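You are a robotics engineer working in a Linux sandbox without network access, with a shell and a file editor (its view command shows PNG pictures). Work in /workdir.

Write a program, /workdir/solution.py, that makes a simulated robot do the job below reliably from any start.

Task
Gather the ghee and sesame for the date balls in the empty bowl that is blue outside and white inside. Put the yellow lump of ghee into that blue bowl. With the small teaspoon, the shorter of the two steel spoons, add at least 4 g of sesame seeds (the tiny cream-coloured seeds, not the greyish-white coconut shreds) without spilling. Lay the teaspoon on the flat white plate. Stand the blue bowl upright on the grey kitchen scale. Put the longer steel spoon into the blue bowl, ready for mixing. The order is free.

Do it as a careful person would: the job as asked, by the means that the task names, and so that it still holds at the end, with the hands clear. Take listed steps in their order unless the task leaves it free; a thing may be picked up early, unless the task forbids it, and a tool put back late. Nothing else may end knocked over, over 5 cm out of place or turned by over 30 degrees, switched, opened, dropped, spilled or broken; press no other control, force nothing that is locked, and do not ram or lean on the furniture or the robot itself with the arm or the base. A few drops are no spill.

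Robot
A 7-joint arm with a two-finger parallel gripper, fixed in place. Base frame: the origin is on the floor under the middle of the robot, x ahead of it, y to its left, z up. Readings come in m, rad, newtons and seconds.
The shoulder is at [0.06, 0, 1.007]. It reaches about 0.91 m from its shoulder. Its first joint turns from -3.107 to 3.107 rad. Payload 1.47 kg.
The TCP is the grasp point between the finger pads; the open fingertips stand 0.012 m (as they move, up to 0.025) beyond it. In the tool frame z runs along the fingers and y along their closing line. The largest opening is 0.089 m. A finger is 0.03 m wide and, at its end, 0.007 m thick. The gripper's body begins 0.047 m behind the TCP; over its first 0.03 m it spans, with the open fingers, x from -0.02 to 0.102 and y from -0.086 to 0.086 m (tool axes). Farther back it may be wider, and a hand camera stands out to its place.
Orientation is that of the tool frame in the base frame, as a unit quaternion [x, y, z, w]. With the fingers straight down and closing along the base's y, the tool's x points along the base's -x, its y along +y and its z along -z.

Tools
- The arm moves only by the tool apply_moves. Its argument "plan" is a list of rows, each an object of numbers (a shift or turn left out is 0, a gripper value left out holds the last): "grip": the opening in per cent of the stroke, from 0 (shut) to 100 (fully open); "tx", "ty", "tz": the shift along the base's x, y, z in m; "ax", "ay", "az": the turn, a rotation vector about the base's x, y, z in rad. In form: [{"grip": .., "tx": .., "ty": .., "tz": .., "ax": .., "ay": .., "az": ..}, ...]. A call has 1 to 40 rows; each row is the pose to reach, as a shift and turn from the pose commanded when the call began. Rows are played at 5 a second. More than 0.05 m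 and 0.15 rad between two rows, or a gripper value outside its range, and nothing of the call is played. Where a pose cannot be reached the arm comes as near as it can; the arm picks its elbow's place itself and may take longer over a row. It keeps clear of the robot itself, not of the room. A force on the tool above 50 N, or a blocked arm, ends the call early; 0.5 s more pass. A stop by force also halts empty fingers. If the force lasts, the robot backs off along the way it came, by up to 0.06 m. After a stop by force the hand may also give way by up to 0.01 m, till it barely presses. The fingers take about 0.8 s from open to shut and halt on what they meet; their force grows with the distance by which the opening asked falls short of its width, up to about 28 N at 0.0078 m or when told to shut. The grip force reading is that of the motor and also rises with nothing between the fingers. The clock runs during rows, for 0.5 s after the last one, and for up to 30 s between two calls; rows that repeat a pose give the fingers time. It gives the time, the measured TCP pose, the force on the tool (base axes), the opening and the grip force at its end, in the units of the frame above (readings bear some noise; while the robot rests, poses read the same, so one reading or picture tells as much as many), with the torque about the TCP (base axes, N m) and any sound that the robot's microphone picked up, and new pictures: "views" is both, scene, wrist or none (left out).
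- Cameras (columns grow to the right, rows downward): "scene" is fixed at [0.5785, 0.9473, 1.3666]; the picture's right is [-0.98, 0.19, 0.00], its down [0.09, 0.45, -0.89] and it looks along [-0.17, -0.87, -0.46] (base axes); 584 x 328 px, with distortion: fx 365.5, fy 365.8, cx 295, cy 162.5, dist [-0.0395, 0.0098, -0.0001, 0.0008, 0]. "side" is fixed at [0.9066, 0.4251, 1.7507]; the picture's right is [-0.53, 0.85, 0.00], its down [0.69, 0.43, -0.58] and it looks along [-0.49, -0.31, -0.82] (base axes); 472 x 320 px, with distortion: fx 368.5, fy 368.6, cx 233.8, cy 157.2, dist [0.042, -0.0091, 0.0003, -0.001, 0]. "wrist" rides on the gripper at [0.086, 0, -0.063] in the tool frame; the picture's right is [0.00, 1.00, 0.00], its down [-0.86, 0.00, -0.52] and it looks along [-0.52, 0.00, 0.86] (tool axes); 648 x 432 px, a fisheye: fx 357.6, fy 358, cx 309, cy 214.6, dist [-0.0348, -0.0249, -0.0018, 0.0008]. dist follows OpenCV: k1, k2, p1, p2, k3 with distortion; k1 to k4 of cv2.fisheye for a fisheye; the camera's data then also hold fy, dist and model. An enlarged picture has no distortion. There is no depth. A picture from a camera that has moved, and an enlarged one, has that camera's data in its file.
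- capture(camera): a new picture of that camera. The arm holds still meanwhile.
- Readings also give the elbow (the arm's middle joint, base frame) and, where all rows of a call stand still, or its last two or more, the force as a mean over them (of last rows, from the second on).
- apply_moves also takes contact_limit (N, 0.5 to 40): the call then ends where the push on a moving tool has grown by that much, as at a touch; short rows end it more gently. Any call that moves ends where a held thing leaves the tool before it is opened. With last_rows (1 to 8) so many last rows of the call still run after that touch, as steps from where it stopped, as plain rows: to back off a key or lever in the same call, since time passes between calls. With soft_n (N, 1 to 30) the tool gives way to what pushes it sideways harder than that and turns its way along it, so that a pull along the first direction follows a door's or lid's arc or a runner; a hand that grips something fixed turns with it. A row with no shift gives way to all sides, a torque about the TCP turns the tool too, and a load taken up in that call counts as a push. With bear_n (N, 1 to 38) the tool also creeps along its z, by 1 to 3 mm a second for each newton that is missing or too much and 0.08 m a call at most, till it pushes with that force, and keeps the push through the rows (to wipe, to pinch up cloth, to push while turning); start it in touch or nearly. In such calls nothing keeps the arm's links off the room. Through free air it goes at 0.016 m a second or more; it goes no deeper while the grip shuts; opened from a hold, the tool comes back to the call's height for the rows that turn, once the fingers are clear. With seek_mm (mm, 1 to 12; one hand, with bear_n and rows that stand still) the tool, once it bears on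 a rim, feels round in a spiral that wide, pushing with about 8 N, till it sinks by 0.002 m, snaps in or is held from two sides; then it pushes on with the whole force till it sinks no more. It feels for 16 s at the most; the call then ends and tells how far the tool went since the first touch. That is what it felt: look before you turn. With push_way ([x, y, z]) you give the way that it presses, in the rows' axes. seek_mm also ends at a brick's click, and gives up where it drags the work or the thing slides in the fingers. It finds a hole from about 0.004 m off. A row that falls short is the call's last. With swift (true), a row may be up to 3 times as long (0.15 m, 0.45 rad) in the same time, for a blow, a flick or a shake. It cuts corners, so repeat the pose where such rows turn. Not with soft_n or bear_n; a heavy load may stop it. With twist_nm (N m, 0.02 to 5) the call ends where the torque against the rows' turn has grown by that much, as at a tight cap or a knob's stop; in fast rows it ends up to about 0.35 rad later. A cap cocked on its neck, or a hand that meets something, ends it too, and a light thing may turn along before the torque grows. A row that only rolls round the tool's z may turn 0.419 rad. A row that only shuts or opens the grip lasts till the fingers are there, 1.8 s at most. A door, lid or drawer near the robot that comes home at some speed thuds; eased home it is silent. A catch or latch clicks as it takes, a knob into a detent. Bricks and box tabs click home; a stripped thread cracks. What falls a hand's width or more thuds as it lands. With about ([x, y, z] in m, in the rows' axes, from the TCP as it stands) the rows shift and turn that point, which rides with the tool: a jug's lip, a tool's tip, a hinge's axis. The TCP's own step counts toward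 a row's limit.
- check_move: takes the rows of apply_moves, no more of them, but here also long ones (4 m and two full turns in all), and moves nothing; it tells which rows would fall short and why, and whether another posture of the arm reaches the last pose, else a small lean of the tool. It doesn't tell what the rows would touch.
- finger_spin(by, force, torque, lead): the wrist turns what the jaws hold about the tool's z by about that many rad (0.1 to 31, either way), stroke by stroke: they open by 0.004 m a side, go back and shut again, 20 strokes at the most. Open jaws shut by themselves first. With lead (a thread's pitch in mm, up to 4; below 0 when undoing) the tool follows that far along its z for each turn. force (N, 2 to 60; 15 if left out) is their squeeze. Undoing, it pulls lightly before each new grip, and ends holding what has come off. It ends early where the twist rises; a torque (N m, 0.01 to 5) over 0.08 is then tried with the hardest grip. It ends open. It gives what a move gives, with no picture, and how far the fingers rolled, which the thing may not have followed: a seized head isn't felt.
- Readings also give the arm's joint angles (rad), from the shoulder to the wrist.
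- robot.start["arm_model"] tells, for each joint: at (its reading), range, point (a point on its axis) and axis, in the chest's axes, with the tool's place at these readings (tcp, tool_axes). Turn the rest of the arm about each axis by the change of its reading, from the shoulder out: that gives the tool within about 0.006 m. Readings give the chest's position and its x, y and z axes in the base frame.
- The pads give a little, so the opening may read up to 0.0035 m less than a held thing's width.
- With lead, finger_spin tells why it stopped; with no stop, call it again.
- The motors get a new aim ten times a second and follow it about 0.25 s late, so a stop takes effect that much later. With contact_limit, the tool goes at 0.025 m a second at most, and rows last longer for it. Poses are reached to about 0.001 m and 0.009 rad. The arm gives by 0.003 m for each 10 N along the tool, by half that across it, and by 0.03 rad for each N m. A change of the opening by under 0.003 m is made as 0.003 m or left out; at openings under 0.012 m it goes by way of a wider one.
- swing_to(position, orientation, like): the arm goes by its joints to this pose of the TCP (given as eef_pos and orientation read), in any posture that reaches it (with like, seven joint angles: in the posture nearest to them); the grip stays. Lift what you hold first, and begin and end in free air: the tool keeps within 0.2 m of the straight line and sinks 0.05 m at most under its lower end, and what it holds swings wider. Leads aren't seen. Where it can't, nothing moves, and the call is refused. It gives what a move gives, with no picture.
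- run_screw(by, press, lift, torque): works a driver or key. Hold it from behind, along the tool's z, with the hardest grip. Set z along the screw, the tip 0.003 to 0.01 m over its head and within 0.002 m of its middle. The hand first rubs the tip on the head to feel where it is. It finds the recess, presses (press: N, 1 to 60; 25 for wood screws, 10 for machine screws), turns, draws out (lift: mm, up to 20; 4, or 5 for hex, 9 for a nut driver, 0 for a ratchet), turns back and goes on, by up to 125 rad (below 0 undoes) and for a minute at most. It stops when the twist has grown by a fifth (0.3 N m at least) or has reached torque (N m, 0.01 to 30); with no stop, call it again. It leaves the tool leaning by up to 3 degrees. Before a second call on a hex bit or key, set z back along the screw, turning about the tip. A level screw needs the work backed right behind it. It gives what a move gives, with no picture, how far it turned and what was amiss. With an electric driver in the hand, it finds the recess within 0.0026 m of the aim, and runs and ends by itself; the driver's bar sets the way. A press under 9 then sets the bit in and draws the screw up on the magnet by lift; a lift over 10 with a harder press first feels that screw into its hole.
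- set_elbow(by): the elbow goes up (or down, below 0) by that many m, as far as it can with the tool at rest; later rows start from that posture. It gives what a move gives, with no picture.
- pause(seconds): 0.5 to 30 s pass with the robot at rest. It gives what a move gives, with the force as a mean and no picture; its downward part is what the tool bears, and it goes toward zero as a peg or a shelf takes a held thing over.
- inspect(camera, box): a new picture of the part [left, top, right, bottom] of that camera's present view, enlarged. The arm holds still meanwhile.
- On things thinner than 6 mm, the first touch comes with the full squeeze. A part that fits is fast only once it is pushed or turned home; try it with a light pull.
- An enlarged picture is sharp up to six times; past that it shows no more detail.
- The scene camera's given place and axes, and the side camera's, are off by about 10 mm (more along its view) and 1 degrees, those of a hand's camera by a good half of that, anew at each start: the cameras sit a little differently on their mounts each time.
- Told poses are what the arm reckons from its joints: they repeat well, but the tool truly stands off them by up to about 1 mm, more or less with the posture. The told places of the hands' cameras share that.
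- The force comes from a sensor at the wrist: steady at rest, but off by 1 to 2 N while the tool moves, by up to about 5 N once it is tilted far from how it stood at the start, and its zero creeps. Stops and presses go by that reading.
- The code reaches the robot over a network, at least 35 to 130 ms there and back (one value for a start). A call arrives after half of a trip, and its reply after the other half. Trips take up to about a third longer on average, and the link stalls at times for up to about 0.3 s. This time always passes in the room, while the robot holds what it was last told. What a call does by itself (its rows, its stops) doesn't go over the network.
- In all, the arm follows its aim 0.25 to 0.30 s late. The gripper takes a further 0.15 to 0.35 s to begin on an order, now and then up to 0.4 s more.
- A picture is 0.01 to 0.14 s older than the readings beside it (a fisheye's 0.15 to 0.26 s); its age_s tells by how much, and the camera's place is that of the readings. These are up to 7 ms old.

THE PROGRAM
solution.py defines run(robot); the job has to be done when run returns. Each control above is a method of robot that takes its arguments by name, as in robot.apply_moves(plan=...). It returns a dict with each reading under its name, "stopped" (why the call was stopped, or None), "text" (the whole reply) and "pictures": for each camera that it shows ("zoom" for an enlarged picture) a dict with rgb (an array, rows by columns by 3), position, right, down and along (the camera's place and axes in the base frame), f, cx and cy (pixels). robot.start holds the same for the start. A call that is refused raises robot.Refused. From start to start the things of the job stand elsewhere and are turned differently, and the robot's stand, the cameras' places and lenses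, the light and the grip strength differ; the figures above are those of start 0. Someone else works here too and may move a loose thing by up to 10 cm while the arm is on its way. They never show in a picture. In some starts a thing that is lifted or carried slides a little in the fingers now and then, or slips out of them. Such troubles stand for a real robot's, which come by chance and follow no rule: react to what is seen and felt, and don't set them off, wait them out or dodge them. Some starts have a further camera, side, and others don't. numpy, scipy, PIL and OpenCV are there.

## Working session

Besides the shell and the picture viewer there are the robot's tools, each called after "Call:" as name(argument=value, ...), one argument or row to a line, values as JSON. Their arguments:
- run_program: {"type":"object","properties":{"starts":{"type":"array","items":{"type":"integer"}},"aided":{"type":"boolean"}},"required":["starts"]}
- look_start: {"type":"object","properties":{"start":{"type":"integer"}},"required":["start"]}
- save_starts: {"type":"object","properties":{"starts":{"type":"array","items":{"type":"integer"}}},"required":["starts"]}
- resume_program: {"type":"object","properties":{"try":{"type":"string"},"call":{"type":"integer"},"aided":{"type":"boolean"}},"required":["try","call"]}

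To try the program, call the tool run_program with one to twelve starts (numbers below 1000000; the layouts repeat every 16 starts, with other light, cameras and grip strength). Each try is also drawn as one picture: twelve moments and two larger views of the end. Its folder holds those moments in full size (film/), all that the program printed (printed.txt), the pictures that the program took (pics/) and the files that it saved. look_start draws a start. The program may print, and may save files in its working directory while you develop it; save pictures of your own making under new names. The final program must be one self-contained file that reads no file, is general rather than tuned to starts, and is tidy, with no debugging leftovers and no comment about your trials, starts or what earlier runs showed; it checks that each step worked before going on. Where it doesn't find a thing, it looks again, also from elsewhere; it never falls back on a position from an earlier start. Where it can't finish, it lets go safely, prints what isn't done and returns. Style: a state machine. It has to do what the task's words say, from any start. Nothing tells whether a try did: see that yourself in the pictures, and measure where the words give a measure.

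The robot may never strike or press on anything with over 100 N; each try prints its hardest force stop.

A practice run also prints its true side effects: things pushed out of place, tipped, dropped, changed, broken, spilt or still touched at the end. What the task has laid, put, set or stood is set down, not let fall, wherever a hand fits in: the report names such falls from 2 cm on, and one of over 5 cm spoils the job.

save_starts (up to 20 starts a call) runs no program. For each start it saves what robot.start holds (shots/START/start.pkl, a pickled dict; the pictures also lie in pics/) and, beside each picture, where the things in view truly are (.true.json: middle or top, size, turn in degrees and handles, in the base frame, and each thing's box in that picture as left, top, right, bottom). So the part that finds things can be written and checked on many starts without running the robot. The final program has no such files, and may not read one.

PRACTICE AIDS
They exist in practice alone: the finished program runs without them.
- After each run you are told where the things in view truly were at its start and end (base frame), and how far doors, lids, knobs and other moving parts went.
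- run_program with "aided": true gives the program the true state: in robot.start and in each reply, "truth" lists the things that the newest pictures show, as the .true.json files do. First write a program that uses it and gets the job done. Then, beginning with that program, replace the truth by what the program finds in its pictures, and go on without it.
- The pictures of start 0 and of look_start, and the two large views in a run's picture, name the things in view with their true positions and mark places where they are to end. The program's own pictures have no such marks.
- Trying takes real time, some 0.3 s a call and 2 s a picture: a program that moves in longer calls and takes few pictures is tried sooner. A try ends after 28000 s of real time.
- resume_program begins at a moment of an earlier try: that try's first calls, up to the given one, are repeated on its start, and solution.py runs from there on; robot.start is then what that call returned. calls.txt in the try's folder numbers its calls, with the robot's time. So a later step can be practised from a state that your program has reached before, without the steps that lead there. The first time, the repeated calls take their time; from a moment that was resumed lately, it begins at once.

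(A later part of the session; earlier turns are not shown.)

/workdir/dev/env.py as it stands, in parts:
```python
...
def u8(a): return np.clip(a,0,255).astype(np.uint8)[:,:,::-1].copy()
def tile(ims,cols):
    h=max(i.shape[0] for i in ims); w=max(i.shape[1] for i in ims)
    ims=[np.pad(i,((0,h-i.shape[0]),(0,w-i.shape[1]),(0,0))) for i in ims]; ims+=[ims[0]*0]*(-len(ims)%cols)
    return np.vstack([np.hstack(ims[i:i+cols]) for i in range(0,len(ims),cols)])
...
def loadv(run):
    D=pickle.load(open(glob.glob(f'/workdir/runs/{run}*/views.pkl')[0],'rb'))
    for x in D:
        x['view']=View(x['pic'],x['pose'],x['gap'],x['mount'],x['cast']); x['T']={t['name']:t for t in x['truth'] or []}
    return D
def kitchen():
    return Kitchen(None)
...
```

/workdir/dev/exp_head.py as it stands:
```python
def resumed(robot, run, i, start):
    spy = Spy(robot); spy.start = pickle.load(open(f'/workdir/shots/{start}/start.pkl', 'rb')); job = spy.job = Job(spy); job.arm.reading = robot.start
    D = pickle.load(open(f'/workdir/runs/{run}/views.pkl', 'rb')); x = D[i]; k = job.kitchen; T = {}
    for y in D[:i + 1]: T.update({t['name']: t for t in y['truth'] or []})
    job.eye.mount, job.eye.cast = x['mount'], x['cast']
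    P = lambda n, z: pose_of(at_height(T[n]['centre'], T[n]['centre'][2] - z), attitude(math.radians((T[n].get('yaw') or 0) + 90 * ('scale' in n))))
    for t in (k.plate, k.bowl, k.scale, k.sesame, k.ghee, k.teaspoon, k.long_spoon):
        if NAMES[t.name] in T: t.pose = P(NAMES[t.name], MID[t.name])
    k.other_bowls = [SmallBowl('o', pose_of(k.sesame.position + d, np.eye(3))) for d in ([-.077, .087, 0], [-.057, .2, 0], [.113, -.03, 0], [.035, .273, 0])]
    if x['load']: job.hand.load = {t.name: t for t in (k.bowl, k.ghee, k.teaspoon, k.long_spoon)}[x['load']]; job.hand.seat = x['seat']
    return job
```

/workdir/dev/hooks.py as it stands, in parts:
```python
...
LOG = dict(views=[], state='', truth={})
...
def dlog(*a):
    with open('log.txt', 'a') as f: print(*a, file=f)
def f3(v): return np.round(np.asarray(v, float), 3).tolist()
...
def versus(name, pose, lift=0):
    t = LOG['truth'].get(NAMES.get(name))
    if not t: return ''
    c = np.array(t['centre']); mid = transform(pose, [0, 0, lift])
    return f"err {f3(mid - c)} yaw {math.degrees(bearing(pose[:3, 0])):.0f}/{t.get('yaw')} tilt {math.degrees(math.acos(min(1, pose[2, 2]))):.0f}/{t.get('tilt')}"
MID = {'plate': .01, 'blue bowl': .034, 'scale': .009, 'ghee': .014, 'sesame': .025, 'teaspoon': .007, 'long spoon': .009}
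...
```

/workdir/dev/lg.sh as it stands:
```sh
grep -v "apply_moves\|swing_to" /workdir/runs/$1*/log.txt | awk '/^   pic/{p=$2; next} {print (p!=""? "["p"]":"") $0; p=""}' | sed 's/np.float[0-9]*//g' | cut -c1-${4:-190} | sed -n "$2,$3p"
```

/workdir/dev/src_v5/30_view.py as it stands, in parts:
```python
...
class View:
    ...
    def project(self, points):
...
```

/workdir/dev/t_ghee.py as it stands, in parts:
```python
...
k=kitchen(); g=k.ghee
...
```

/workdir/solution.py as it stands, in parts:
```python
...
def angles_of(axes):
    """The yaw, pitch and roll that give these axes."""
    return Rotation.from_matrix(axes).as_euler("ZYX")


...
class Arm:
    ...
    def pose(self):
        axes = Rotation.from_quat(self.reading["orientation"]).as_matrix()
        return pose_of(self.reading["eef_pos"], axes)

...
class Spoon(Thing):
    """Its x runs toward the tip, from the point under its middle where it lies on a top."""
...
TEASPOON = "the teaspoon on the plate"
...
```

Call:
run_program(
  starts=[114,115,119,120,121,122],
  aided=true,
)

```text
start 114: the program ran to its end; ended at 357 s after 175 calls; force stops 0; side effects: none; picture: runs/023_start114/film.png
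truly, at the start (base frame, m): ghee lump middle [0.319, 0.318, 0.919]; cereal bowl middle [0.407, 0.13, 0.934], turned -127.0 degrees; teaspoon middle [0.502, 0.484, 0.907], turned -124.0 degrees; sesame bowl middle [0.688, 0.213, 0.925], turned -45.0 degrees; side plate middle [0.318, 0.318, 0.91], turned -45.0 degrees; kitchen scale pan top [0.425, 0.597, 0.918], turned -41.0 degrees; spoon middle [0.549, -0.012, 0.909], turned -128.0 degrees
truly, at the end (base frame, m): ghee lump middle [0.437, 0.607, 0.939]; cereal bowl middle [0.425, 0.596, 0.952], turned -90.0 degrees; teaspoon middle [0.317, 0.317, 0.913], turned 143.0 degrees; sesame bowl middle [0.688, 0.213, 0.925], turned -45.0 degrees; side plate middle [0.318, 0.318, 0.91], turned -45.0 degrees; kitchen scale pan top [0.425, 0.597, 0.918], turned -41.0 degrees; spoon middle [0.448, 0.632, 0.975], turned -123.0 degrees; kitchen scale tare button middle [0.399, 0.483, 0.919], slid to -0.0 (shut 0.0, open 0.002); kitchen scale middle [0.413, 0.584, 0.909], turned -41.0 degrees; pistachio bowl middle [0.631, 0.413, 0.925], turned -45.0 degrees; walnut piece middle [0.575, 0.319, 0.932], turned -19.0 degrees; grinder lid middle [0.657, 0.785, 1.093], turned -45.0 degrees; walnut piece middle [0.584, 0.324, 0.925], turned -43.0 degrees; walnut piece middle [0.614, 0.34, 0.931], turned -45.0 degrees; walnut piece middle [0.603, 0.328, 0.927], turned -46.0 degrees; walnut piece middle [0.592, 0.318, 0.927], turned -20.0 degrees
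truly, parts that move: kitchen scale tare button slides from 0 (shut) to 2 (open) mm: -0 at the start, -0 to -0 on the way, -0 at the end; pulse key slides from 0 (shut) to 2 (open) mm: -0 at the start, -0 to -0 on the way, -0 at the end
The job is done.
tries [1, 2, 1, 1] scoops 3 seeds 6.8 [0.87, 0.64, 0.73] t 356.9

start 115: the program ran to its end; ended at 407 s after 195 calls; force stops 0; side effects: none; picture: runs/023_start115/film.png
truly, at the start (base frame, m): ghee lump middle [0.284, 0.283, 0.919]; cereal bowl middle [0.416, 0.095, 0.934], turned 11.0 degrees; teaspoon middle [0.479, 0.458, 0.907], turned -143.0 degrees; sesame bowl middle [0.653, 0.178, 0.925], turned -45.0 degrees; side plate middle [0.283, 0.283, 0.91], turned -45.0 degrees; kitchen scale pan top [0.39, 0.562, 0.918], turned -41.0 degrees; spoon middle [0.64, -0.044, 0.909], turned -117.0 degrees; kitchen scale tare button middle [0.363, 0.447, 0.919], slid to -0.0 (shut 0.0, open 0.002); walnut piece middle [0.539, 0.284, 0.932], turned -19.0 degrees; walnut piece middle [0.544, 0.268, 0.929], turned -42.0 degrees; walnut piece middle [0.557, 0.282, 0.927], turned -20.0 degrees; walnut half middle [0.561, 0.255, 0.933], turned -46.0 degrees; walnut half middle [0.562, 0.236, 0.93], turned -54.0 degrees; walnut piece middle [0.568, 0.292, 0.927], turned -46.0 degrees; walnut piece middle [0.579, 0.305, 0.931], turned -45.0 degrees; walnut piece middle [0.583, 0.291, 0.934], turned -48.0 degrees
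truly, at the end (base frame, m): ghee lump middle [0.402, 0.574, 0.94]; cereal bowl middle [0.392, 0.561, 0.952], turned 53.0 degrees; teaspoon middle [0.282, 0.283, 0.913], turned 143.0 degrees; sesame bowl middle [0.653, 0.178, 0.925], turned -45.0 degrees; side plate middle [0.283, 0.283, 0.91], turned -45.0 degrees; kitchen scale pan top [0.39, 0.562, 0.918], turned -41.0 degrees; spoon middle [0.413, 0.597, 0.975], turned -121.0 degrees; kitchen scale middle [0.378, 0.548, 0.909], turned -41.0 degrees; kitchen scale tare button middle [0.363, 0.447, 0.919], slid to -0.0 (shut 0.0, open 0.002); grinder lid middle [0.622, 0.75, 1.093], turned -45.0 degrees; pulse key middle [0.559, 0.687, 0.931], slid to -0.0 (shut 0.0, open 0.002); grinder jug middle [0.637, 0.735, 1.029], turned -45.0 degrees; pistachio bowl middle [0.596, 0.378, 0.925], turned -45.0 degrees; walnut piece middle [0.539, 0.284, 0.932], turned -19.0 degrees; walnut piece middle [0.579, 0.305, 0.931], turned -45.0 degrees; walnut piece middle [0.568, 0.292, 0.927], turned -46.0 degrees
truly, parts that move: kitchen scale tare button slides from 0 (shut) to 2 (open) mm: -0 at the start, -0 to -0 on the way, -0 at the end; pulse key slides from 0 (shut) to 2 (open) mm: -0 at the start, -0 to -0 on the way, -0 at the end
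The job is done.
tries [1, 3, 1, 1] scoops 3 seeds 7.3 [0.81, 0.8, 0.72] t 407.1

start 119: the program ran to its end; ended at 409 s after 195 calls; force stops 0; side effects: none; picture: runs/023_start119/film.png
truly, at the start (base frame, m): ghee lump middle [0.248, 0.318, 0.919]; cereal bowl middle [0.357, 0.091, 0.934], turned -33.0 degrees; teaspoon middle [0.429, 0.439, 0.907], turned -127.0 degrees; sesame bowl middle [0.617, 0.213, 0.925], turned -45.0 degrees; side plate middle [0.247, 0.318, 0.91], turned -45.0 degrees; kitchen scale pan top [0.355, 0.597, 0.918], turned -41.0 degrees; spoon middle [0.605, -0.012, 0.909], turned -84.0 degrees; kitchen scale tare button middle [0.328, 0.483, 0.919], slid to -0.0 (shut 0.0, open 0.002); walnut piece middle [0.504, 0.319, 0.932], turned -19.0 degrees; walnut piece middle [0.508, 0.303, 0.929], turned -42.0 degrees; walnut half middle [0.525, 0.29, 0.933], turned -46.0 degrees; walnut piece middle [0.521, 0.318, 0.927], turned -20.0 degrees; walnut half middle [0.527, 0.271, 0.93], turned -54.0 degrees; walnut piece middle [0.542, 0.305, 0.929], turned -52.0 degrees; walnut piece middle [0.548, 0.326, 0.934], turned -48.0 degrees; walnut piece middle [0.544, 0.34, 0.931], turned -45.0 degrees
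truly, at the end (base frame, m): ghee lump middle [0.351, 0.612, 0.94]; cereal bowl middle [0.351, 0.595, 0.952], turned 57.0 degrees; teaspoon middle [0.248, 0.318, 0.913], turned 151.0 degrees; sesame bowl middle [0.617, 0.213, 0.925], turned -45.0 degrees; side plate middle [0.247, 0.318, 0.91], turned -45.0 degrees; kitchen scale pan top [0.355, 0.597, 0.918], turned -41.0 degrees; spoon middle [0.369, 0.633, 0.975], turned -116.0 degrees; kitchen scale middle [0.343, 0.583, 0.909], turned -41.0 degrees; kitchen scale tare button middle [0.328, 0.483, 0.919], slid to -0.0 (shut 0.0, open 0.002); grinder lid middle [0.587, 0.785, 1.093], turned -45.0 degrees; pulse key middle [0.524, 0.722, 0.931], slid to -0.0 (shut 0.0, open 0.002); pistachio bowl middle [0.561, 0.413, 0.925], turned -45.0 degrees; grinder jug middle [0.602, 0.77, 1.029], turned -45.0 degrees; walnut piece middle [0.504, 0.319, 0.932], turned -19.0 degrees; walnut piece middle [0.544, 0.34, 0.931], turned -45.0 degrees; walnut piece middle [0.532, 0.328, 0.927], turned -46.0 degrees
truly, parts that move: kitchen scale tare button slides from 0 (shut) to 2 (open) mm: -0 at the start, -0 to -0 on the way, -0 at the end; pulse key slides from 0 (shut) to 2 (open) mm: -0 at the start, -0 to -0 on the way, -0 at the end
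The job is done.
tries [1, 3, 1, 1] scoops 3 seeds 6.3 [0.73, 0.66, 0.78] t 408.8

start 120: the program ran to its end; ended at 331 s after 157 calls; force stops 0; side effects: none; picture: runs/023_start120/film.png
truly, at the start (base frame, m): ghee lump middle [0.284, 0.354, 0.919]; cereal bowl middle [0.419, 0.151, 0.934], turned -91.0 degrees; teaspoon middle [0.427, 0.477, 0.907], turned 37.0 degrees; sesame bowl middle [0.653, 0.249, 0.925], turned -45.0 degrees; side plate middle [0.283, 0.354, 0.91], turned -45.0 degrees; kitchen scale pan top [0.39, 0.632, 0.918], turned -41.0 degrees; spoon middle [0.724, 0.036, 0.909], turned 164.0 degrees; kitchen scale tare button middle [0.363, 0.518, 0.919], slid to -0.0 (shut 0.0, open 0.002); walnut piece middle [0.539, 0.354, 0.932], turned -19.0 degrees; walnut piece middle [0.544, 0.338, 0.929], turned -42.0 degrees; walnut half middle [0.561, 0.325, 0.933], turned -46.0 degrees; walnut half middle [0.562, 0.307, 0.93], turned -54.0 degrees
truly, at the end (base frame, m): ghee lump middle [0.4, 0.647, 0.94]; cereal bowl middle [0.389, 0.631, 0.952], turned -61.0 degrees; teaspoon middle [0.283, 0.353, 0.913], turned 149.0 degrees; sesame bowl middle [0.653, 0.249, 0.925], turned -45.0 degrees; side plate middle [0.283, 0.354, 0.91], turned -45.0 degrees; kitchen scale pan top [0.39, 0.632, 0.918], turned -41.0 degrees; spoon middle [0.409, 0.67, 0.975], turned -119.0 degrees; kitchen scale tare button middle [0.363, 0.518, 0.919], slid to -0.0 (shut 0.0, open 0.002); kitchen scale middle [0.378, 0.619, 0.909], turned -41.0 degrees; pistachio bowl middle [0.596, 0.449, 0.925], turned -45.0 degrees; walnut piece middle [0.539, 0.354, 0.932], turned -19.0 degrees; walnut piece middle [0.549, 0.36, 0.925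], turned -43.0 degrees; walnut piece middle [0.579, 0.375, 0.931], turned -45.0 degrees; walnut piece middle [0.568, 0.363, 0.927], turned -46.0 degrees; walnut piece middle [0.557, 0.353, 0.927], turned -20.0 degrees; walnut piece middle [0.544, 0.338, 0.929], turned -42.0 degrees
truly, parts that move: kitchen scale tare button slides from 0 (shut) to 2 (open) mm: -0 at the start, -0 to -0 on the way, -0 at the end; pulse key slides from 0 (shut) to 2 (open) mm: -0 at the start, -0 to -0 on the way, -0 at the end
The job is done.
tries [1, 1, 1, 1] scoops 3 seeds 6.9 [0.87, 0.67, 0.72] t 330.7

start 121: the program ran to its end; ended at 344 s after 171 calls; force stops 0; side effects: none; picture: runs/023_start121/film.png
truly, at the start (base frame, m): ghee lump middle [0.319, 0.318, 0.919]; cereal bowl middle [0.41, 0.106, 0.934], turned 28.0 degrees; teaspoon middle [0.535, 0.453, 0.907], turned -140.0 degrees; sesame bowl middle [0.688, 0.213, 0.925], turned -45.0 degrees; side plate middle [0.318, 0.318, 0.91], turned -45.0 degrees; kitchen scale pan top [0.425, 0.597, 0.918], turned -41.0 degrees; spoon middle [0.677, 0.021, 0.909], turned -76.0 degrees; walnut half middle [0.597, 0.271, 0.93], turned -54.0 degrees; walnut piece middle [0.579, 0.303, 0.929], turned -42.0 degrees; walnut half middle [0.596, 0.29, 0.933], turned -46.0 degrees; walnut piece middle [0.575, 0.319, 0.932], turned -19.0 degrees; walnut piece middle [0.617, 0.262, 0.927], turned -21.0 degrees; walnut half middle [0.62, 0.28, 0.932], turned -54.0 degrees; walnut piece middle [0.592, 0.317, 0.927], turned -20.0 degrees; walnut piece middle [0.613, 0.305, 0.929], turned -52.0 degrees; walnut bowl middle [0.611, 0.299, 0.925], turned -45.0 degrees
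truly, at the end (base frame, m): ghee lump middle [0.434, 0.606, 0.94]; cereal bowl middle [0.423, 0.594, 0.952], turned 69.0 degrees; teaspoon middle [0.317, 0.318, 0.913], turned 142.0 degrees; sesame bowl middle [0.688, 0.213, 0.925], turned -45.0 degrees; side plate middle [0.318, 0.318, 0.91], turned -45.0 degrees; kitchen scale pan top [0.425, 0.597, 0.918], turned -41.0 degrees; spoon middle [0.442, 0.633, 0.976], turned -119.0 degrees; kitchen scale middle [0.414, 0.583, 0.909], turned -41.0 degrees; kitchen scale tare button middle [0.399, 0.482, 0.919], slid to -0.0 (shut 0.0, open 0.002); steel mixing bowl middle [0.205, 0.827, 0.95], turned -45.0 degrees; grinder lid middle [0.658, 0.785, 1.093], turned -45.0 degrees; pulse key middle [0.595, 0.722, 0.931], slid to -0.0 (shut 0.0, open 0.002); grinder jug middle [0.673, 0.77, 1.029], turned -45.0 degrees; pistachio bowl middle [0.632, 0.413, 0.925], turned -45.0 degrees; walnut piece middle [0.575, 0.319, 0.932], turned -19.0 degrees
truly, parts that move: kitchen scale tare button slides from 0 (shut) to 2 (open) mm: -0 at the start, -0 to -0 on the way, -0 at the end; pulse key slides from 0 (shut) to 2 (open) mm: -0 at the start, -0 to -0 on the way, -0 at the end
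The job is done.
tries [1, 2, 1, 1] scoops 2 seeds 6.1 [0.88, 0.87] t 344.1

start 122: the program ran to its end; ended at 289 s after 147 calls; force stops 0; side effects: none; picture: runs/023_start122/film.png
truly, at the start (base frame, m): ghee lump middle [0.284, 0.283, 0.919]; cereal bowl middle [0.496, 0.089, 0.934], turned 49.0 degrees; teaspoon middle [0.518, 0.482, 0.907], turned 38.0 degrees; sesame bowl middle [0.653, 0.178, 0.925], turned -45.0 degrees; side plate middle [0.283, 0.283, 0.91], turned -45.0 degrees; kitchen scale pan top [0.39, 0.562, 0.918], turned -41.0 degrees; spoon middle [0.673, -0.028, 0.909], turned 157.0 degrees; walnut half middle [0.562, 0.236, 0.93], turned -54.0 degrees; walnut half middle [0.561, 0.255, 0.933], turned -46.0 degrees; walnut piece middle [0.544, 0.268, 0.929], turned -42.0 degrees; walnut piece middle [0.582, 0.227, 0.927], turned -21.0 degrees; walnut piece middle [0.539, 0.284, 0.932], turned -19.0 degrees; walnut half middle [0.585, 0.245, 0.932], turned -54.0 degrees; walnut piece middle [0.557, 0.282, 0.927], turned -20.0 degrees; walnut piece middle [0.578, 0.27, 0.929], turned -52.0 degrees; walnut bowl middle [0.576, 0.264, 0.925], turned -45.0 degrees
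truly, at the end (base frame, m): ghee lump middle [0.403, 0.57, 0.939]; cereal bowl middle [0.391, 0.56, 0.952], turned 86.0 degrees; teaspoon middle [0.284, 0.282, 0.913], turned 143.0 degrees; sesame bowl middle [0.653, 0.178, 0.925], turned -45.0 degrees; side plate middle [0.283, 0.283, 0.91], turned -45.0 degrees; kitchen scale pan top [0.39, 0.562, 0.918], turned -41.0 degrees; spoon middle [0.413, 0.596, 0.975], turned -120.0 degrees; kitchen scale middle [0.378, 0.548, 0.909], turned -41.0 degrees; kitchen scale tare button middle [0.363, 0.447, 0.919], slid to -0.0 (shut 0.0, open 0.002); grinder lid middle [0.622, 0.75, 1.093], turned -45.0 degrees; pulse key middle [0.559, 0.687, 0.931], slid to -0.0 (shut 0.0, open 0.002); grinder jug middle [0.637, 0.735, 1.029], turned -45.0 degrees; pistachio bowl middle [0.596, 0.378, 0.925], turned -45.0 degrees; walnut piece middle [0.539, 0.284, 0.932], turned -19.0 degrees; walnut piece middle [0.579, 0.305, 0.931], turned -45.0 degrees; walnut piece middle [0.568, 0.292, 0.927], turned -46.0 degrees
truly, parts that move: kitchen scale tare button slides from 0 (shut) to 2 (open) mm: -0 at the start, -0 to -0 on the way, -0 at the end; pulse key slides from 0 (shut) to 2 (open) mm: -0 at the start, -0 to -0 on the way, -0 at the end
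The job is done.
tries [1, 1, 1, 1] scoops 2 seeds 6.3 [0.88, 0.9] t 289.1
```

```bash
cd /workdir; cat dev/t_disp.py; python dev/t_disp.py '023*'; ls v | head
```

```text
exec(open('/workdir/dev/env.py').read())
ims=[]
for f in sorted(glob.glob('/workdir/runs/%s*/views.pkl'%sys.argv[1])):
    D=loadv(f.split('/')[-2]); T={}
    for x in D: T.update(x['T'])
    t=T['kitchen scale']; P=pose_of(at_height(t['centre'],.918),attitude(math.radians(t['yaw']+90)))
    G=np.array([[(x,y,0) for y in np.arange(.06,-.04,-.0007)] for x in np.arange(-.055,-.11,-.0007)])
    row=[u8(x['view'].sample(x['view'].rgb,transform(P,G))) for x in D if x['tag'] in('put_bowl','weigh') and not x['load']][-1:]
    for im in row: cv2.putText(im,f[14:26],(2,10),0,.4,(0,0,255),1); ims.append(im)
cv2.imwrite('/workdir/v/m.jpg',tile(ims,6))
a.jpg
all_scene.jpg
all_side.jpg
all_wrist.jpg
d.png
m.jpg
m1.jpg
m2.jpg
```

View /workdir/v/m.jpg

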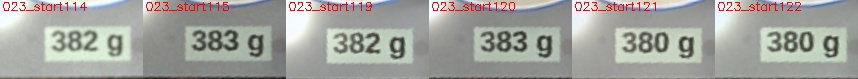

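```bash
cd /workdir; for r in 023_start115 023_start119; do echo == $r; bash dev/lg.sh $r 1 400 150 | grep -v "sight" | sed -n 1,70p; done
```

```text
== 023_start115
survey 0.0
take_ghee 46.2
put_ghee 68.1
take_teaspoon 87.5
[11]   track True 0.75 moved [0.0, -0.001, -0.0] [-0.0, -0.012, 0.011] angles [3.132, 0.162, -0.0] err [0.0, -0.0, -0.0] yaw -142/-143.0 tilt 1/0
lay_teaspoon 103.6
[12]   track True 0.74 moved [0.003, 0.001, -0.003] [-0.0, 0.015, -0.007] angles [3.139, 0.147, -0.0] err [-0.003, 0.002, -0.003] yaw 143/142.0 tilt 1
take_teaspoon 124.5
[15]   track True 0.72 moved [-0.0, -0.001, 0.003] [0.0, 0.008, 0.0] angles [-0.002, 0.161, 0.001] err [0.001, 0.0, 0.001] yaw 143/143.0 tilt 0/2
scoop 140.7
[16]   track True 0.39 moved [0.0, 0.0, -0.001] [0.001, 0.28, 0.005] angles [-0.008, 0.441, 0.002] err [0.001, 0.001, 0.008] yaw 103/103.0 tilt 12/14
[17]   track True 0.63 moved [0.002, 0.0, -0.004] [0.0, 0.05, 0.015] angles [-0.023, 0.491, 0.002] err [0.001, 0.001, 0.004] yaw 103/103.0 tilt 1/4
pour 166.0
[19]   track True 0.67 moved [-0.005, -0.0, -0.002] [-0.0, 0.022, -0.013] angles [-0.01, 0.514, 0.003] err [0.001, -0.0, 0.003] yaw 102/102.0 tilt 5/7
   covered 0.81
scoop 179.8
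[20]   track True 0.47 moved [-0.002, -0.0, -0.002] [0.0, 0.04, 0.007] angles [-0.018, 0.554, 0.004] err [0.001, 0.001, 0.002] yaw 103/102.0 tilt 2/4
lay_teaspoon 186.2
[21]   track True 0.72 moved [0.0, -0.0, 0.003] [0.001, 0.03, -0.007] angles [-0.01, 0.584, 0.003] err [0.0, 0.001, 0.003] yaw 143/142.0 tilt 2/3
take_teaspoon 209.1
[24]   track True 0.7 moved [-0.0, -0.002, 0.0] [-0.001, -0.041, 0.01] angles [-0.008, 0.26, -0.002] err [0.001, 0.001, -0.001] yaw 143/143.0 tilt 2/5
scoop 225.9
[25]   track True 0.58 moved [-0.0, 0.0, 0.001] [-0.0, 0.028, -0.002] angles [-0.006, 0.288, -0.002] err [0.001, -0.0, -0.0] yaw 102/102.0 tilt 2/5
pour 248.5
[27]   track True 0.63 moved [-0.0, 0.001, -0.0] [-0.0, 0.011, -0.002] angles [-0.004, 0.299, -0.002] err [0.0, -0.001, -0.001] yaw 102/102.0 tilt 5/6
   covered 0.8
scoop 262.6
[28]   track True 0.49 moved [-0.005, -0.001, 0.001] [0.0, 0.098, 0.004] angles [-0.008, 0.397, -0.001] err [0.001, -0.0, 0.001] yaw 103/103.0 tilt 1/
pour 285.2
[30]   track True 0.59 moved [0.001, 0.0, 0.0] [-0.0, 0.002, -0.002] angles [-0.005, 0.4, -0.001] err [0.0, 0.0, 0.0] yaw 102/102.0 tilt 6/8
   covered 0.72
lay_teaspoon 298.9
[31]   track True 0.72 moved [-0.002, -0.001, -0.0] [-0.0, -0.008, 0.002] angles [-0.007, 0.392, -0.001] err [0.001, 0.001, 0.002] yaw 144/143.0 tilt 
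take_bowl 320.7
put_bowl 336.3
take_long_spoon 353.8
[38]   track True 0.74 moved [0.0, 0.0, -0.0] [0.0, 0.011, 0.002] angles [3.137, -0.013, 0.001] err [-0.001, -0.002, -0.0] yaw -117/-117.0 tilt 1/1
put_long_spoon 369.3
[39]   track True 0.77 moved [-0.007, -0.0, -0.001] [0.0, 0.022, -0.0] angles [3.137, -0.035, 0.001] err [0.003, 0.005, 0.002] yaw -121/-121.0 tilt 29
review 392.5
withdraw 404.1
== 023_start119
survey 0.0
take_ghee 48.7
put_ghee 71.4
take_teaspoon 90.7
[11]   track True 0.71 moved [0.001, -0.001, -0.0] [-0.0, 0.02, 0.008] angles [3.131, 0.123, 0.005] err [-0.001, 0.001, -0.0] yaw -127/-128.0 tilt 1/0
lay_teaspoon 106.6
[12]   track True 0.66 moved [0.001, -0.0, -0.004] [0.003, -0.015, -0.03] angles [-3.123, 0.138, 0.008] err [-0.0, 0.002, -0.004] yaw 150/151.0 tilt 1
take_teaspoon 127.1
[15]   track True 0.7 moved [0.001, 0.001, -0.0] [-0.0, 0.272, -0.0] angles [-0.006, 0.424, -0.002] err [-0.001, -0.0, 0.004] yaw 153/152.0 tilt 16/14
scoop 143.3
[16]   track True 0.62 moved [-0.0, 0.0, -0.001] [-0.0, 0.01, -0.004] angles [-0.002, 0.434, -0.002] err [-0.0, -0.001, 0.003] yaw 107/107.0 tilt 3/6
pour 165.8
[18]   track True 0.57 moved [-0.005, -0.0, -0.006] [0.0, 0.012, 0.004] angles [-0.006, 0.446, -0.002] err [-0.001, -0.001, -0.001] yaw 107/106.0 tilt
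   covered 0.73
scoop 180.2
[19]   track True 0.53 moved [-0.003, -0.0, 0.001] [-0.0, 0.09, 0.0] angles [-0.006, 0.536, -0.002] err [-0.0, -0.001, -0.0] yaw 107/106.0 tilt 1/3
lay_teaspoon 186.5
[20]   track True 0.72 moved [0.0, -0.001, -0.0] [-0.0, -0.02, -0.002] angles [-0.004, 0.517, -0.002] err [0.0, -0.0, 0.001] yaw 151/151.0 tilt 1/3
take_teaspoon 208.7
[23]   track True 0.73 moved [-0.001, 0.001, 0.0] [0.0, -0.04, -0.011] angles [0.012, 0.261, -0.001] err [-0.0, -0.001, -0.0] yaw 151/151.0 tilt 2/0
scoop 225.6
[24]   track True 0.55 moved [-0.0, 0.001, -0.0] [-0.0, 0.021, 0.004] angles [0.008, 0.281, -0.001] err [-0.001, -0.001, -0.001] yaw 107/107.0 tilt 2/
pour 247.8
[26]   track True 0.57 moved [-0.001, 0.001, 0.0] [-0.0, -0.037, -0.008] angles [0.016, 0.244, -0.0] err [-0.002, -0.001, 0.0] yaw 106/107.0 tilt 8/5
   covered 0.66
scoop 262.4
[27]   track True 0.46 moved [-0.005, 0.0, -0.003] [-0.0, 0.11, -0.004] angles [0.02, 0.354, -0.002] err [-0.002, -0.001, -0.002] yaw 107/108.0 tilt 2
[28]   track True 0.62 moved [0.0, -0.001, -0.0] [-0.0, -0.004, 0.016] angles [0.004, 0.351, -0.002] err [-0.001, -0.001, -0.002] yaw 108/108.0 tilt 4
pour 286.7
[30]   track True 0.55 moved [-0.004, 0.0, 0.0] [0.0, 0.063, -0.004] angles [0.008, 0.413, -0.002] err [-0.002, -0.001, -0.002] yaw 106/107.0 tilt 2/3
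   covered 0.78
lay_teaspoon 301.1
[31]   track True 0.75 moved [0.001, -0.002, -0.0] [-0.001, -0.006, 0.02] angles [-0.013, 0.408, -0.002] err [-0.0, 0.0, -0.002] yaw 152/152.0 tilt 0/
take_bowl 322.9
put_bowl 336.6
take_long_spoon 354.7
[38]   track True 0.76 moved [-0.001, -0.001, 0.0] [0.0, -0.004, 0.01] angles [3.134, 0.005, -0.004] err [-0.001, 0.003, 0.0] yaw -83/-83.0 tilt 0/3
put_long_spoon 370.8
[39]   track True 0.8 moved [-0.003, 0.0, 0.002] [-0.0, 0.027, -0.0] angles [3.134, -0.022, -0.004] err [0.001, 0.003, 0.005] yaw -116/-117.0 tilt 29/
review 394.2
withdraw 405.6
```

```bash
cd /workdir; cat dev/exp_a.py; grep -n "left the tool" runs/019_start114/calls.txt runs/019_start119/calls.txt runs/016_start110/calls.txt | cut -c1-220; head -3 runs/019_start114/calls.txt; for r in 019_start114 019_start119 016_start110; do echo == $r; grep -n -B3 -A8 "left the tool" runs/$r/log.txt | cut -c1-150 | head -30; done; ls shots
```

```text
def run(robot):
    job = resumed(robot, '019_start117', 19, 5); job.goal = TEASPOON; h, k, arm = job.hand, job.kitchen, job.arm; sp = k.teaspoon
    try:
        for n in range(8):
            def plan():
                return h.choose([(price + abs(pitch - 0.15) + 0.9 * (not hs), poses) for hs, pitch, price, poses in job.spoon_grasps(sp)], job.PINCH_GAP, [k.plate])
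            h.grasps_tried = []
            h.reach_in(h.approach(sp, plan), job.PINCH_GAP, slack=0.007)
            if n % 2 == 0:
                arm.grip(0.014); arm.feel(drawn_back(arm.pose, -0.002), force=1.5)
            arm.grip(0); z = arm.position[2]; h.take(sp); h.track_spoon(job.eye.look()); t = LOG['truth']['teaspoon']; a = (t['tilt'], f3(transform(inverse(arm.pose), t['centre'])))
            P = arm.pose; arm.move(shifted(P, [0.03, 0, 0]), shifted(P, [-0.03, 0, 0]), P, speed=0.12); h.track_spoon(job.eye.look()); t = LOG['truth']['teaspoon']
            print('new' if n % 2 == 0 else 'old', z, arm.gap, a, t['tilt'], f3(hand_angles(h.seat[:3, :3].T)))
            h.set_down(h.origin, 2.5); h.let_go()
    except Exception: print(traceback.format_exc())
    pickle.dump(LOG['views'], open('views.pkl', 'wb'))
1 3.5 s swing_to
2 4.9 s apply_moves
3 4.9 s capture
== 019_start114
141-   pic 16 capture
142-   track True 0.8 moved [0.0, -0.0, -0.0] [0.001, 0.172, -0.015] angles [-3.127, -0.022, 0.003] err [0.002, 0.003, -0.003] yaw -125/-124.0 tilt 10
143-lay_teaspoon 165.6
144:   apply_moves 21 t 169.5 p [0.4, 0.402, 0.992] F [0.3, 0.5, 0.4] gap 0.0 gf 22.3 q7 -0.923 q3 0.188 stopped in row 12: the held thing left the to
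145:TROUBLE stopped in row 12: the held thing left the tool; the commanded pose is now the measured one
146-recover 169.5
147-   apply_moves 2 t 171.1 p [0.399, 0.402, 0.992] F [-0.3, 0.5, 0.2] gap 0.02 gf 0.1 q7 -0.922 q3 0.188 
148-   apply_moves 7 t 173.1 p [0.4, 0.398, 1.052] F [-0.2, 0.1, 0.2] gap 0.02 gf 0.0 q7 -0.925 q3 0.192 
149-   apply_moves 3 t 174.2 p [0.401, 0.398, 1.091] F [-0.5, 0.2, 0.3] gap 0.02 gf 0.1 q7 -0.92 q3 0.195 
150-   swing_to 0 t 176.1 p [0.377, 0.361, 1.101] F [-0.3, -0.1, 0.1] gap 0.02 gf 0.0 q7 -0.014 q3 0.021 
151-   apply_moves 4 t 178.0 p [0.377, 0.362, 1.102] F [-0.3, -0.1, 0.3] gap 0.0888 gf 0.0 q7 -0.016 q3 0.019 
152-   pic 17 capture
153-   sight teaspoon None 
== 019_start119
112-   pic 15 capture
113-   track True 0.69 moved [0.001, 0.0, -0.001] [0.001, 0.24, 0.006] angles [0.002, 0.39, -0.002] err [-0.0, -0.0, 0.004] yaw 152/153.0 tilt 14/14
114-scoop 142.1
115:   apply_moves 25 t 145.0 p [0.31, 0.283, 1.025] F [0.0, -0.2, 0.1] gap 0.0 gf 21.6 q7 -1.854 q3 -0.063 stopped in row 7: the held thing left the 
116:TROUBLE stopped in row 7: the held thing left the tool; the commanded pose is now the measured one
117-recover 145.0
118-   apply_moves 2 t 146.4 p [0.31, 0.283, 1.025] F [0.2, -0.5, 0.0] gap 0.02 gf 0.1 q7 -1.854 q3 -0.063 
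119-   apply_moves 7 t 148.4 p [0.32, 0.276, 1.084] F [0.3, -0.2, -0.2] gap 0.02 gf 0.2 q7 -1.85 q3 -0.079 
120-   swing_to 0 t 151.4 p [0.269, 0.257, 1.1] F [0.2, -0.1, -0.3] gap 0.02 gf 0.1 q7 -0.019 q3 0.012 
121-   apply_moves 4 t 152.8 p [0.27, 0.257, 1.101] F [0.3, -0.1, -0.1] gap 0.0887 gf 0.0 q7 -0.016 q3 0.012 
122-   pic 16 capture
123-   sight teaspoon (0.6, [0.277, 0.294, 0.905]) err [0.001, -0.002, -0.008] yaw 145/145.0 tilt 0/12
124-take_teaspoon 152.8
== 016_start110
102-   track True 0.52 moved [0.0, -0.001, 0.0] [0.0, 0.044, 0.003] angles [0.019, 0.152, 0.003] err [0.001, -0.0, -0.0] yaw 107/108.0 tilt 1/1
103-   sight sesame (2.0, [0.618, 0.214, 0.9]) err [0.001, 0.001, 0.0] yaw 0/-45.0 tilt 0/0
104-   apply_moves 13 t 125.1 p [0.639, 0.148, 1.017] F [0.1, -0.8, -0.2] gap 0.0076 gf 28.1 q7 -1.405 q3 -0.326 
105:   apply_moves 25 t 128.7 p [0.631, 0.172, 0.982] F [0.0, -0.5, -0.4] gap 0.0 gf 20.7 q7 -1.522 q3 -0.234 stopped in row 16: the held thing left t
106:TROUBLE stopped in row 16: the held thing left the tool; the commanded pose is now the measured one
107-recover 128.7
108-   apply_moves 2 t 130.1 p [0.631, 0.172, 0.982] F [0.1, -0.3, 0.3] gap 0.0202 gf 0.0 q7 -1.522 q3 -0.232 
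109-   apply_moves 7 t 132.1 p [0.628, 0.183, 1.041] F [0.2, -0.6, -0.1] gap 0.0202 gf 0.0 q7 -1.525 q3 -0.22 
110-   apply_moves 4 t 133.5 p [0.628, 0.183, 1.09] F [0.0, -0.2, 0.1] gap 0.0202 gf 0.0 q7 -1.552 q3 -0.215 
111-   swing_to 0 t 136.0 p [0.592, 0.163, 1.101] F [0.1, -0.5, 0.1] gap 0.0202 gf 0.1 q7 0.01 q3 -0.089 
112-   apply_moves 4 t 137.9 p [0.593, 0.163, 1.102] F [-0.4, -0.3, 0.0] gap 0.0889 gf 0.1 q7 0.024 q3 -0.084 
113-   pic 14 capture
114-   sight teaspoon None 
0
1
10
105
11
12
13
14
15
2
3
4
5
6
7
8
9
```

Call:
save_starts(
  starts=[110,114,119],
)

```text
shots/110: start.pkl, pics/000_scene.true.json, pics/000_wrist.true.json, pics/000_side.true.json
shots/114: start.pkl, pics/000_scene.true.json, pics/000_wrist.true.json, pics/000_side.true.json
shots/119: start.pkl, pics/000_scene.true.json, pics/000_wrist.true.json, pics/000_side.true.json
```

```bash
cd /workdir; grep -n " 169.5 s" runs/019_start114/calls.txt; grep -n " 145.0 s" runs/019_start119/calls.txt; grep -n " 128.7 s" runs/016_start110/calls.txt
cat > dev/exp_a.py <<'E'
CFG = {169: ('019_start114', 16, 114), 145: ('019_start119', 15, 119), 128: ('016_start110', 13, 110)}
def run(robot):
    t = robot.start['time_s']; job = resumed(robot, *CFG[min(CFG, key=lambda c: abs(c - t))]); h, k, arm = job.hand, job.kitchen, job.arm
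    job.goal = TEASPOON; job.goals = {TEASPOON: job.take_teaspoon}; job.troubles = [job.scoop]; job.survey = job.recover; job.review = lambda: None
    try: job.run()
    except Exception: print(traceback.format_exc())
    pickle.dump(LOG['views'], open('views.pkl', 'wb'))
E
cat > dev/exp.sh <<'E'
cd /workdir; cat dev/src/*.py dev/hooks.py dev/exp_head.py dev/exp_${1:-a}.py > solution.py
E
cat >> dev/hooks.py <<'E'
_tumbled = Spoon.find_tumbled
def tumbled(self, views, centre, half):
    s = _tumbled(self, views, centre, half); dlog('   tumbled', round(s.score, 2), f3(s.pose[:3, 3]), f3(angles_of(s.pose[:3, :3])), versus(self.name, s.pose, MID[self.name]))
    return s
Spoon.find_tumbled = tumbled
E
bash dev/exp.sh
```

```text
100:100 169.5 s apply_moves
80:80 145.0 s apply_moves
70:70 128.7 s apply_moves
```

Call:
resume_program(
  try="019_start114",
  call=100,
  aided=true,
)

```text
start 114: the program ran to its end; ended at 275 s after 52 calls; force stops 0; side effects: none; picture: runs/025_start114/film.png
truly, at the start (base frame, m): ghee lump middle [0.319, 0.318, 0.919]; cereal bowl middle [0.407, 0.13, 0.934], turned -127.0 degrees; teaspoon middle [0.502, 0.484, 0.907], turned -124.0 degrees; sesame bowl middle [0.688, 0.213, 0.925], turned -45.0 degrees; side plate middle [0.318, 0.318, 0.91], turned -45.0 degrees; kitchen scale pan top [0.425, 0.597, 0.918], turned -41.0 degrees; spoon middle [0.549, -0.012, 0.909], turned -128.0 degrees
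truly, at the end (base frame, m): ghee lump middle [0.422, 0.136, 0.923]; cereal bowl middle [0.407, 0.13, 0.934], turned -127.0 degrees; teaspoon middle [0.304, 0.304, 0.914], turned 127.0 degrees; sesame bowl middle [0.688, 0.213, 0.925], turned -45.0 degrees; side plate middle [0.31, 0.316, 0.91], turned -43.0 degrees; kitchen scale pan top [0.425, 0.597, 0.918], turned -41.0 degrees; spoon middle [0.549, -0.012, 0.909], turned -128.0 degrees; kitchen scale tare button middle [0.399, 0.483, 0.919], slid to -0.0 (shut 0.0, open 0.002); walnut piece middle [0.575, 0.319, 0.932], turned -19.0 degrees; walnut piece middle [0.579, 0.303, 0.929], turned -42.0 degrees; walnut piece middle [0.582, 0.281, 0.926], turned -42.0 degrees; walnut half middle [0.596, 0.29, 0.933], turned -46.0 degrees; walnut half middle [0.597, 0.271, 0.93], turned -54.0 degrees; walnut piece middle [0.592, 0.318, 0.927], turned -20.0 degrees; walnut piece middle [0.592, 0.302, 0.918], turned -172.0 degrees; walnut piece middle [0.599, 0.337, 0.928], turned 1.0 degrees
truly, parts that move: kitchen scale tare button slides from 0 (shut) to 2 (open) mm: -0 at the start, -0 to -0 on the way, -0 at the end
The job is done.
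```

Call:
resume_program(
  try="019_start119",
  call=80,
  aided=true,
)

```text
start 119: the program ran to its end; ended at 240 s after 48 calls; force stops 0; side effects: teaspoon was dropped, not set down; teaspoon was let fall 7 cm into its place; picture: runs/026_start119/film.png
truly, at the start (base frame, m): ghee lump middle [0.248, 0.318, 0.919]; cereal bowl middle [0.357, 0.091, 0.934], turned -33.0 degrees; teaspoon middle [0.429, 0.439, 0.907], turned -127.0 degrees; sesame bowl middle [0.617, 0.213, 0.925], turned -45.0 degrees; side plate middle [0.247, 0.318, 0.91], turned -45.0 degrees; kitchen scale pan top [0.355, 0.597, 0.918], turned -41.0 degrees; spoon middle [0.605, -0.012, 0.909], turned -84.0 degrees; kitchen scale tare button middle [0.328, 0.483, 0.919], slid to -0.0 (shut 0.0, open 0.002); walnut piece middle [0.504, 0.319, 0.932], turned -19.0 degrees; walnut piece middle [0.508, 0.303, 0.929], turned -42.0 degrees; walnut half middle [0.525, 0.29, 0.933], turned -46.0 degrees; walnut piece middle [0.521, 0.318, 0.927], turned -20.0 degrees; walnut half middle [0.527, 0.271, 0.93], turned -54.0 degrees; walnut piece middle [0.542, 0.305, 0.929], turned -52.0 degrees; walnut piece middle [0.548, 0.326, 0.934], turned -48.0 degrees; walnut piece middle [0.544, 0.34, 0.931], turned -45.0 degrees
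truly, at the end (base frame, m): ghee lump middle [0.374, 0.093, 0.922]; cereal bowl middle [0.358, 0.091, 0.934], turned -33.0 degrees; teaspoon middle [0.247, 0.317, 0.913], turned 151.0 degrees; sesame bowl middle [0.617, 0.213, 0.925], turned -45.0 degrees; side plate middle [0.247, 0.318, 0.91], turned -45.0 degrees; kitchen scale pan top [0.355, 0.597, 0.918], turned -41.0 degrees; spoon middle [0.605, -0.012, 0.909], turned -84.0 degrees; kitchen scale tare button middle [0.328, 0.483, 0.919], slid to -0.0 (shut 0.0, open 0.002); walnut piece middle [0.508, 0.303, 0.929], turned -42.0 degrees; walnut piece middle [0.504, 0.319, 0.932], turned -19.0 degrees; walnut piece middle [0.511, 0.281, 0.926], turned -42.0 degrees; walnut half middle [0.525, 0.29, 0.933], turned -46.0 degrees; walnut half middle [0.527, 0.271, 0.93], turned -54.0 degrees; walnut piece middle [0.521, 0.318, 0.927], turned -20.0 degrees; walnut piece middle [0.521, 0.302, 0.918], turned -172.0 degrees; walnut piece middle [0.528, 0.337, 0.928], turned 1.0 degrees
truly, parts that move: kitchen scale tare button slides from 0 (shut) to 2 (open) mm: -0 at the start, -0 to -0 on the way, -0 at the end
The job is done.
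```

Call:
resume_program(
  try="016_start110",
  call=70,
  aided=true,
)

```text
start 110: the program ran to its end; ended at 346 s after 107 calls; force stops 0; side effects: none; picture: runs/027_start110/film.png
truly, at the start (base frame, m): ghee lump middle [0.248, 0.318, 0.919]; cereal bowl middle [0.383, 0.137, 0.934], turned -135.0 degrees; teaspoon middle [0.503, 0.493, 0.907], turned 46.0 degrees; sesame bowl middle [0.617, 0.213, 0.925], turned -45.0 degrees; side plate middle [0.247, 0.318, 0.91], turned -45.0 degrees; kitchen scale pan top [0.355, 0.597, 0.918], turned -41.0 degrees; spoon middle [0.595, -0.061, 0.909], turned 146.0 degrees; walnut half middle [0.527, 0.271, 0.93], turned -54.0 degrees; walnut half middle [0.525, 0.29, 0.933], turned -46.0 degrees; walnut piece middle [0.508, 0.303, 0.929], turned -42.0 degrees; walnut half middle [0.549, 0.281, 0.932], turned -54.0 degrees; walnut piece middle [0.504, 0.319, 0.932], turned -19.0 degrees; walnut piece middle [0.521, 0.318, 0.927], turned -20.0 degrees; walnut bowl middle [0.54, 0.3, 0.925], turned -45.0 degrees; walnut piece middle [0.542, 0.305, 0.929], turned -52.0 degrees
truly, at the end (base frame, m): ghee lump middle [0.399, 0.141, 0.922]; cereal bowl middle [0.384, 0.138, 0.934], turned -135.0 degrees; teaspoon middle [0.631, 0.17, 0.947], turned 108.0 degrees; sesame bowl middle [0.617, 0.213, 0.925], turned -45.0 degrees; side plate middle [0.247, 0.318, 0.91], turned -45.0 degrees; kitchen scale pan top [0.355, 0.597, 0.918], turned -41.0 degrees; spoon middle [0.595, -0.061, 0.909], turned 146.0 degrees; date middle [0.644, 0.319, 0.946], turned -44.0 degrees; date middle [0.71, 0.387, 0.947], turned -48.0 degrees; date middle [0.673, 0.365, 0.935], turned -26.0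 degrees; date middle [0.665, 0.336, 0.932], turned -31.0 degrees; date middle [0.695, 0.403, 0.936], turned -22.0 degrees; date middle [0.707, 0.347, 0.933], turned -93.0 degrees; date middle [0.675, 0.389, 0.925], turned 1.0 degrees; date middle [0.649, 0.37, 0.921], turned 30.0 degrees; date middle [0.639, 0.316, 0.928], turned -55.0 degrees
truly, parts that move: kitchen scale tare button slides from 0 (shut) to 2 (open) mm: -0 at the start, -0 to -0 on the way, -0 at the end
Trouble in take_teaspoon: the teaspoon was not where it had been seen
Trouble in take_teaspoon: the place is out of reach
Trouble in take_teaspoon: the place is out of reach
Trouble in take_teaspoon: the place is out of reach
Trouble in take_teaspoon: the place is out of reach
Trouble in take_teaspoon: the place is out of reach
Trouble in take_teaspoon: the place is out of reach
Trouble in take_teaspoon: the place is out of reach
Not done: the teaspoon on the plate
```

```bash
cd /workdir; for r in 025_start114 026_start119 027_start110; do echo == $r; bash dev/lg.sh $r 1 60 170 | grep -v "sight.*None" | head -34; done
```

```text
== 025_start114
recover 169.5
   tumbled 0.63 [0.398, 0.417, 0.921] [-1.399, 0.094, -1.372] err [0.002, 0.001, 0.004] yaw -80/-82.0 tilt 79/85
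take_teaspoon 190.4
   tumbled 0.63 [0.398, 0.415, 0.919] [-1.407, 0.078, -1.355] err [0.002, -0.001, 0.003] yaw -81/-82.0 tilt 78/85
lay_teaspoon 248.1
[9]   sight plate (0.53, [0.309, 0.313, 0.9]) err [-0.001, -0.003, 0.0] yaw 0/-43.0 tilt 0/0
[10]   sight plate (0.51, [0.308, 0.314, 0.9]) err [-0.002, -0.002, 0.0] yaw 0/-43.0 tilt 0/0
[11]   sight teaspoon (0.68, [0.305, 0.307, 0.905]) err [-0.0, 0.002, -0.002] yaw 128/127.0 tilt 14/13
   sight plate (0.71, [0.309, 0.317, 0.9]) err [-0.001, 0.001, 0.0] yaw 0/-43.0 tilt 0/0
== 026_start119
recover 145.0
   tumbled 0.56 [0.275, 0.295, 0.914] [2.543, 0.12, 0.134] err [-0.001, 0.0, 0.001] yaw 146/145.0 tilt 10/12
take_teaspoon 164.2
   tumbled 0.55 [0.276, 0.295, 0.915] [2.536, 0.118, 0.07] err [-0.001, -0.0, 0.002] yaw 145/145.0 tilt 8/12
[9]   track True 0.72 moved [-0.001, 0.0, -0.0] [-0.0, 0.006, 0.017] angles [-0.006, 0.154, -0.04] err [0.0, 0.0, 0.003] yaw 146/146.0 tilt 8/10
lay_teaspoon 222.4
[10]   track True 0.73 moved [0.0, -0.0, -0.0] [-0.0, 0.001, -0.0] angles [-0.006, 0.155, -0.04] err [0.0, 0.0, 0.002] yaw 151/151.0 tilt 0/3
   sight plate (0.88, [0.248, 0.318, 0.9]) err [0.001, -0.001, 0.0] yaw 0/-45.0 tilt 0/0
[11]   sight teaspoon (0.58, [0.247, 0.317, 0.905]) err [0.0, 0.0, -0.001] yaw 151/151.0 tilt 0/0
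   sight plate (0.82, [0.246, 0.318, 0.9]) err [-0.001, -0.0, 0.0] yaw 0/-45.0 tilt 0/0
== 027_start110
recover 128.7
   tumbled 0.47 [0.729, 0.244, 0.937] [-2.168, 0.131, 1.919] err [0.092, 0.078, -0.012] yaw -124/107.0 tilt 110/17
take_teaspoon 151.6
   tumbled 0.65 [0.746, 0.288, 0.933] [-2.552, 0.125, -1.578] err [0.119, 0.112, -0.014] yaw -146/107.0 tilt 90/17
   tumbled 0.63 [0.774, 0.286, 0.944] [-1.639, -0.176, 1.874] err [0.137, 0.116, -0.006] yaw -94/108.0 tilt 107/17
   tumbled 0.64 [0.761, 0.315, 0.937] [1.51, 0.157, 1.259] err [0.137, 0.145, -0.008] yaw 86/108.0 tilt 72/17
   tumbled 0.67 [0.694, 0.406, 0.94] [-0.178, 0.16, -1.117] err [0.065, 0.242, -0.004] yaw -10/108.0 tilt 64/17
TROUBLE the teaspoon was not where it had been seen
recover 267.4
take_teaspoon 279.5
   tumbled 0.55 [0.736, 0.421, 0.942] [2.246, -0.229, -2.004] err [0.099, 0.248, -0.008] yaw 129/108.0 tilt 114/17
   tumbled 0.57 [0.738, 0.42, 0.948] [2.204, -0.312, -1.819] err [0.101, 0.246, -0.001] yaw 126/108.0 tilt 104/17
TROUBLE the place is out of reach
recover 327.5
take_teaspoon 338.7
TROUBLE the place is out of reach
recover 338.7
take_teaspoon 339.9
TROUBLE the place is out of reach
recover 339.9
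take_teaspoon 341.1
TROUBLE the place is out of reach
recover 341.1
take_teaspoon 342.2
TROUBLE the place is out of reach
recover 342.2
```

```bash
cd /workdir; cat > dev/t_tum.py <<'E'
exec(open('/workdir/dev/env.py').read())
D=loadv('027_start110'); k=kitchen(); sp=k.teaspoon
print(D[1]['T']['teaspoon'])
ims=[]
for x in D[:4]:
    v=x['view']; c=v.project(np.array([.631,.19,.94])).astype(int); im=u8(v.rgb)
    im=im[max(c[1]-110,0):c[1]+110,max(c[0]-110,0):c[0]+110]; ims.append(cv2.resize(im,None,fx=1.3,fy=1.3))
cv2.imwrite('v/m.jpg',tile(ims,4))
E
python dev/t_tum.py
```

```text
{'name': 'teaspoon', 'centre': [0.631, 0.17, 0.947], 'size': [0.14, 0.029, 0.014], 'yaw': 107.0, 'tilt': 18, 'foot_top_z': [0.919, 0.975], 'handles': [[0.636, 0.152, 0.952]]}
```

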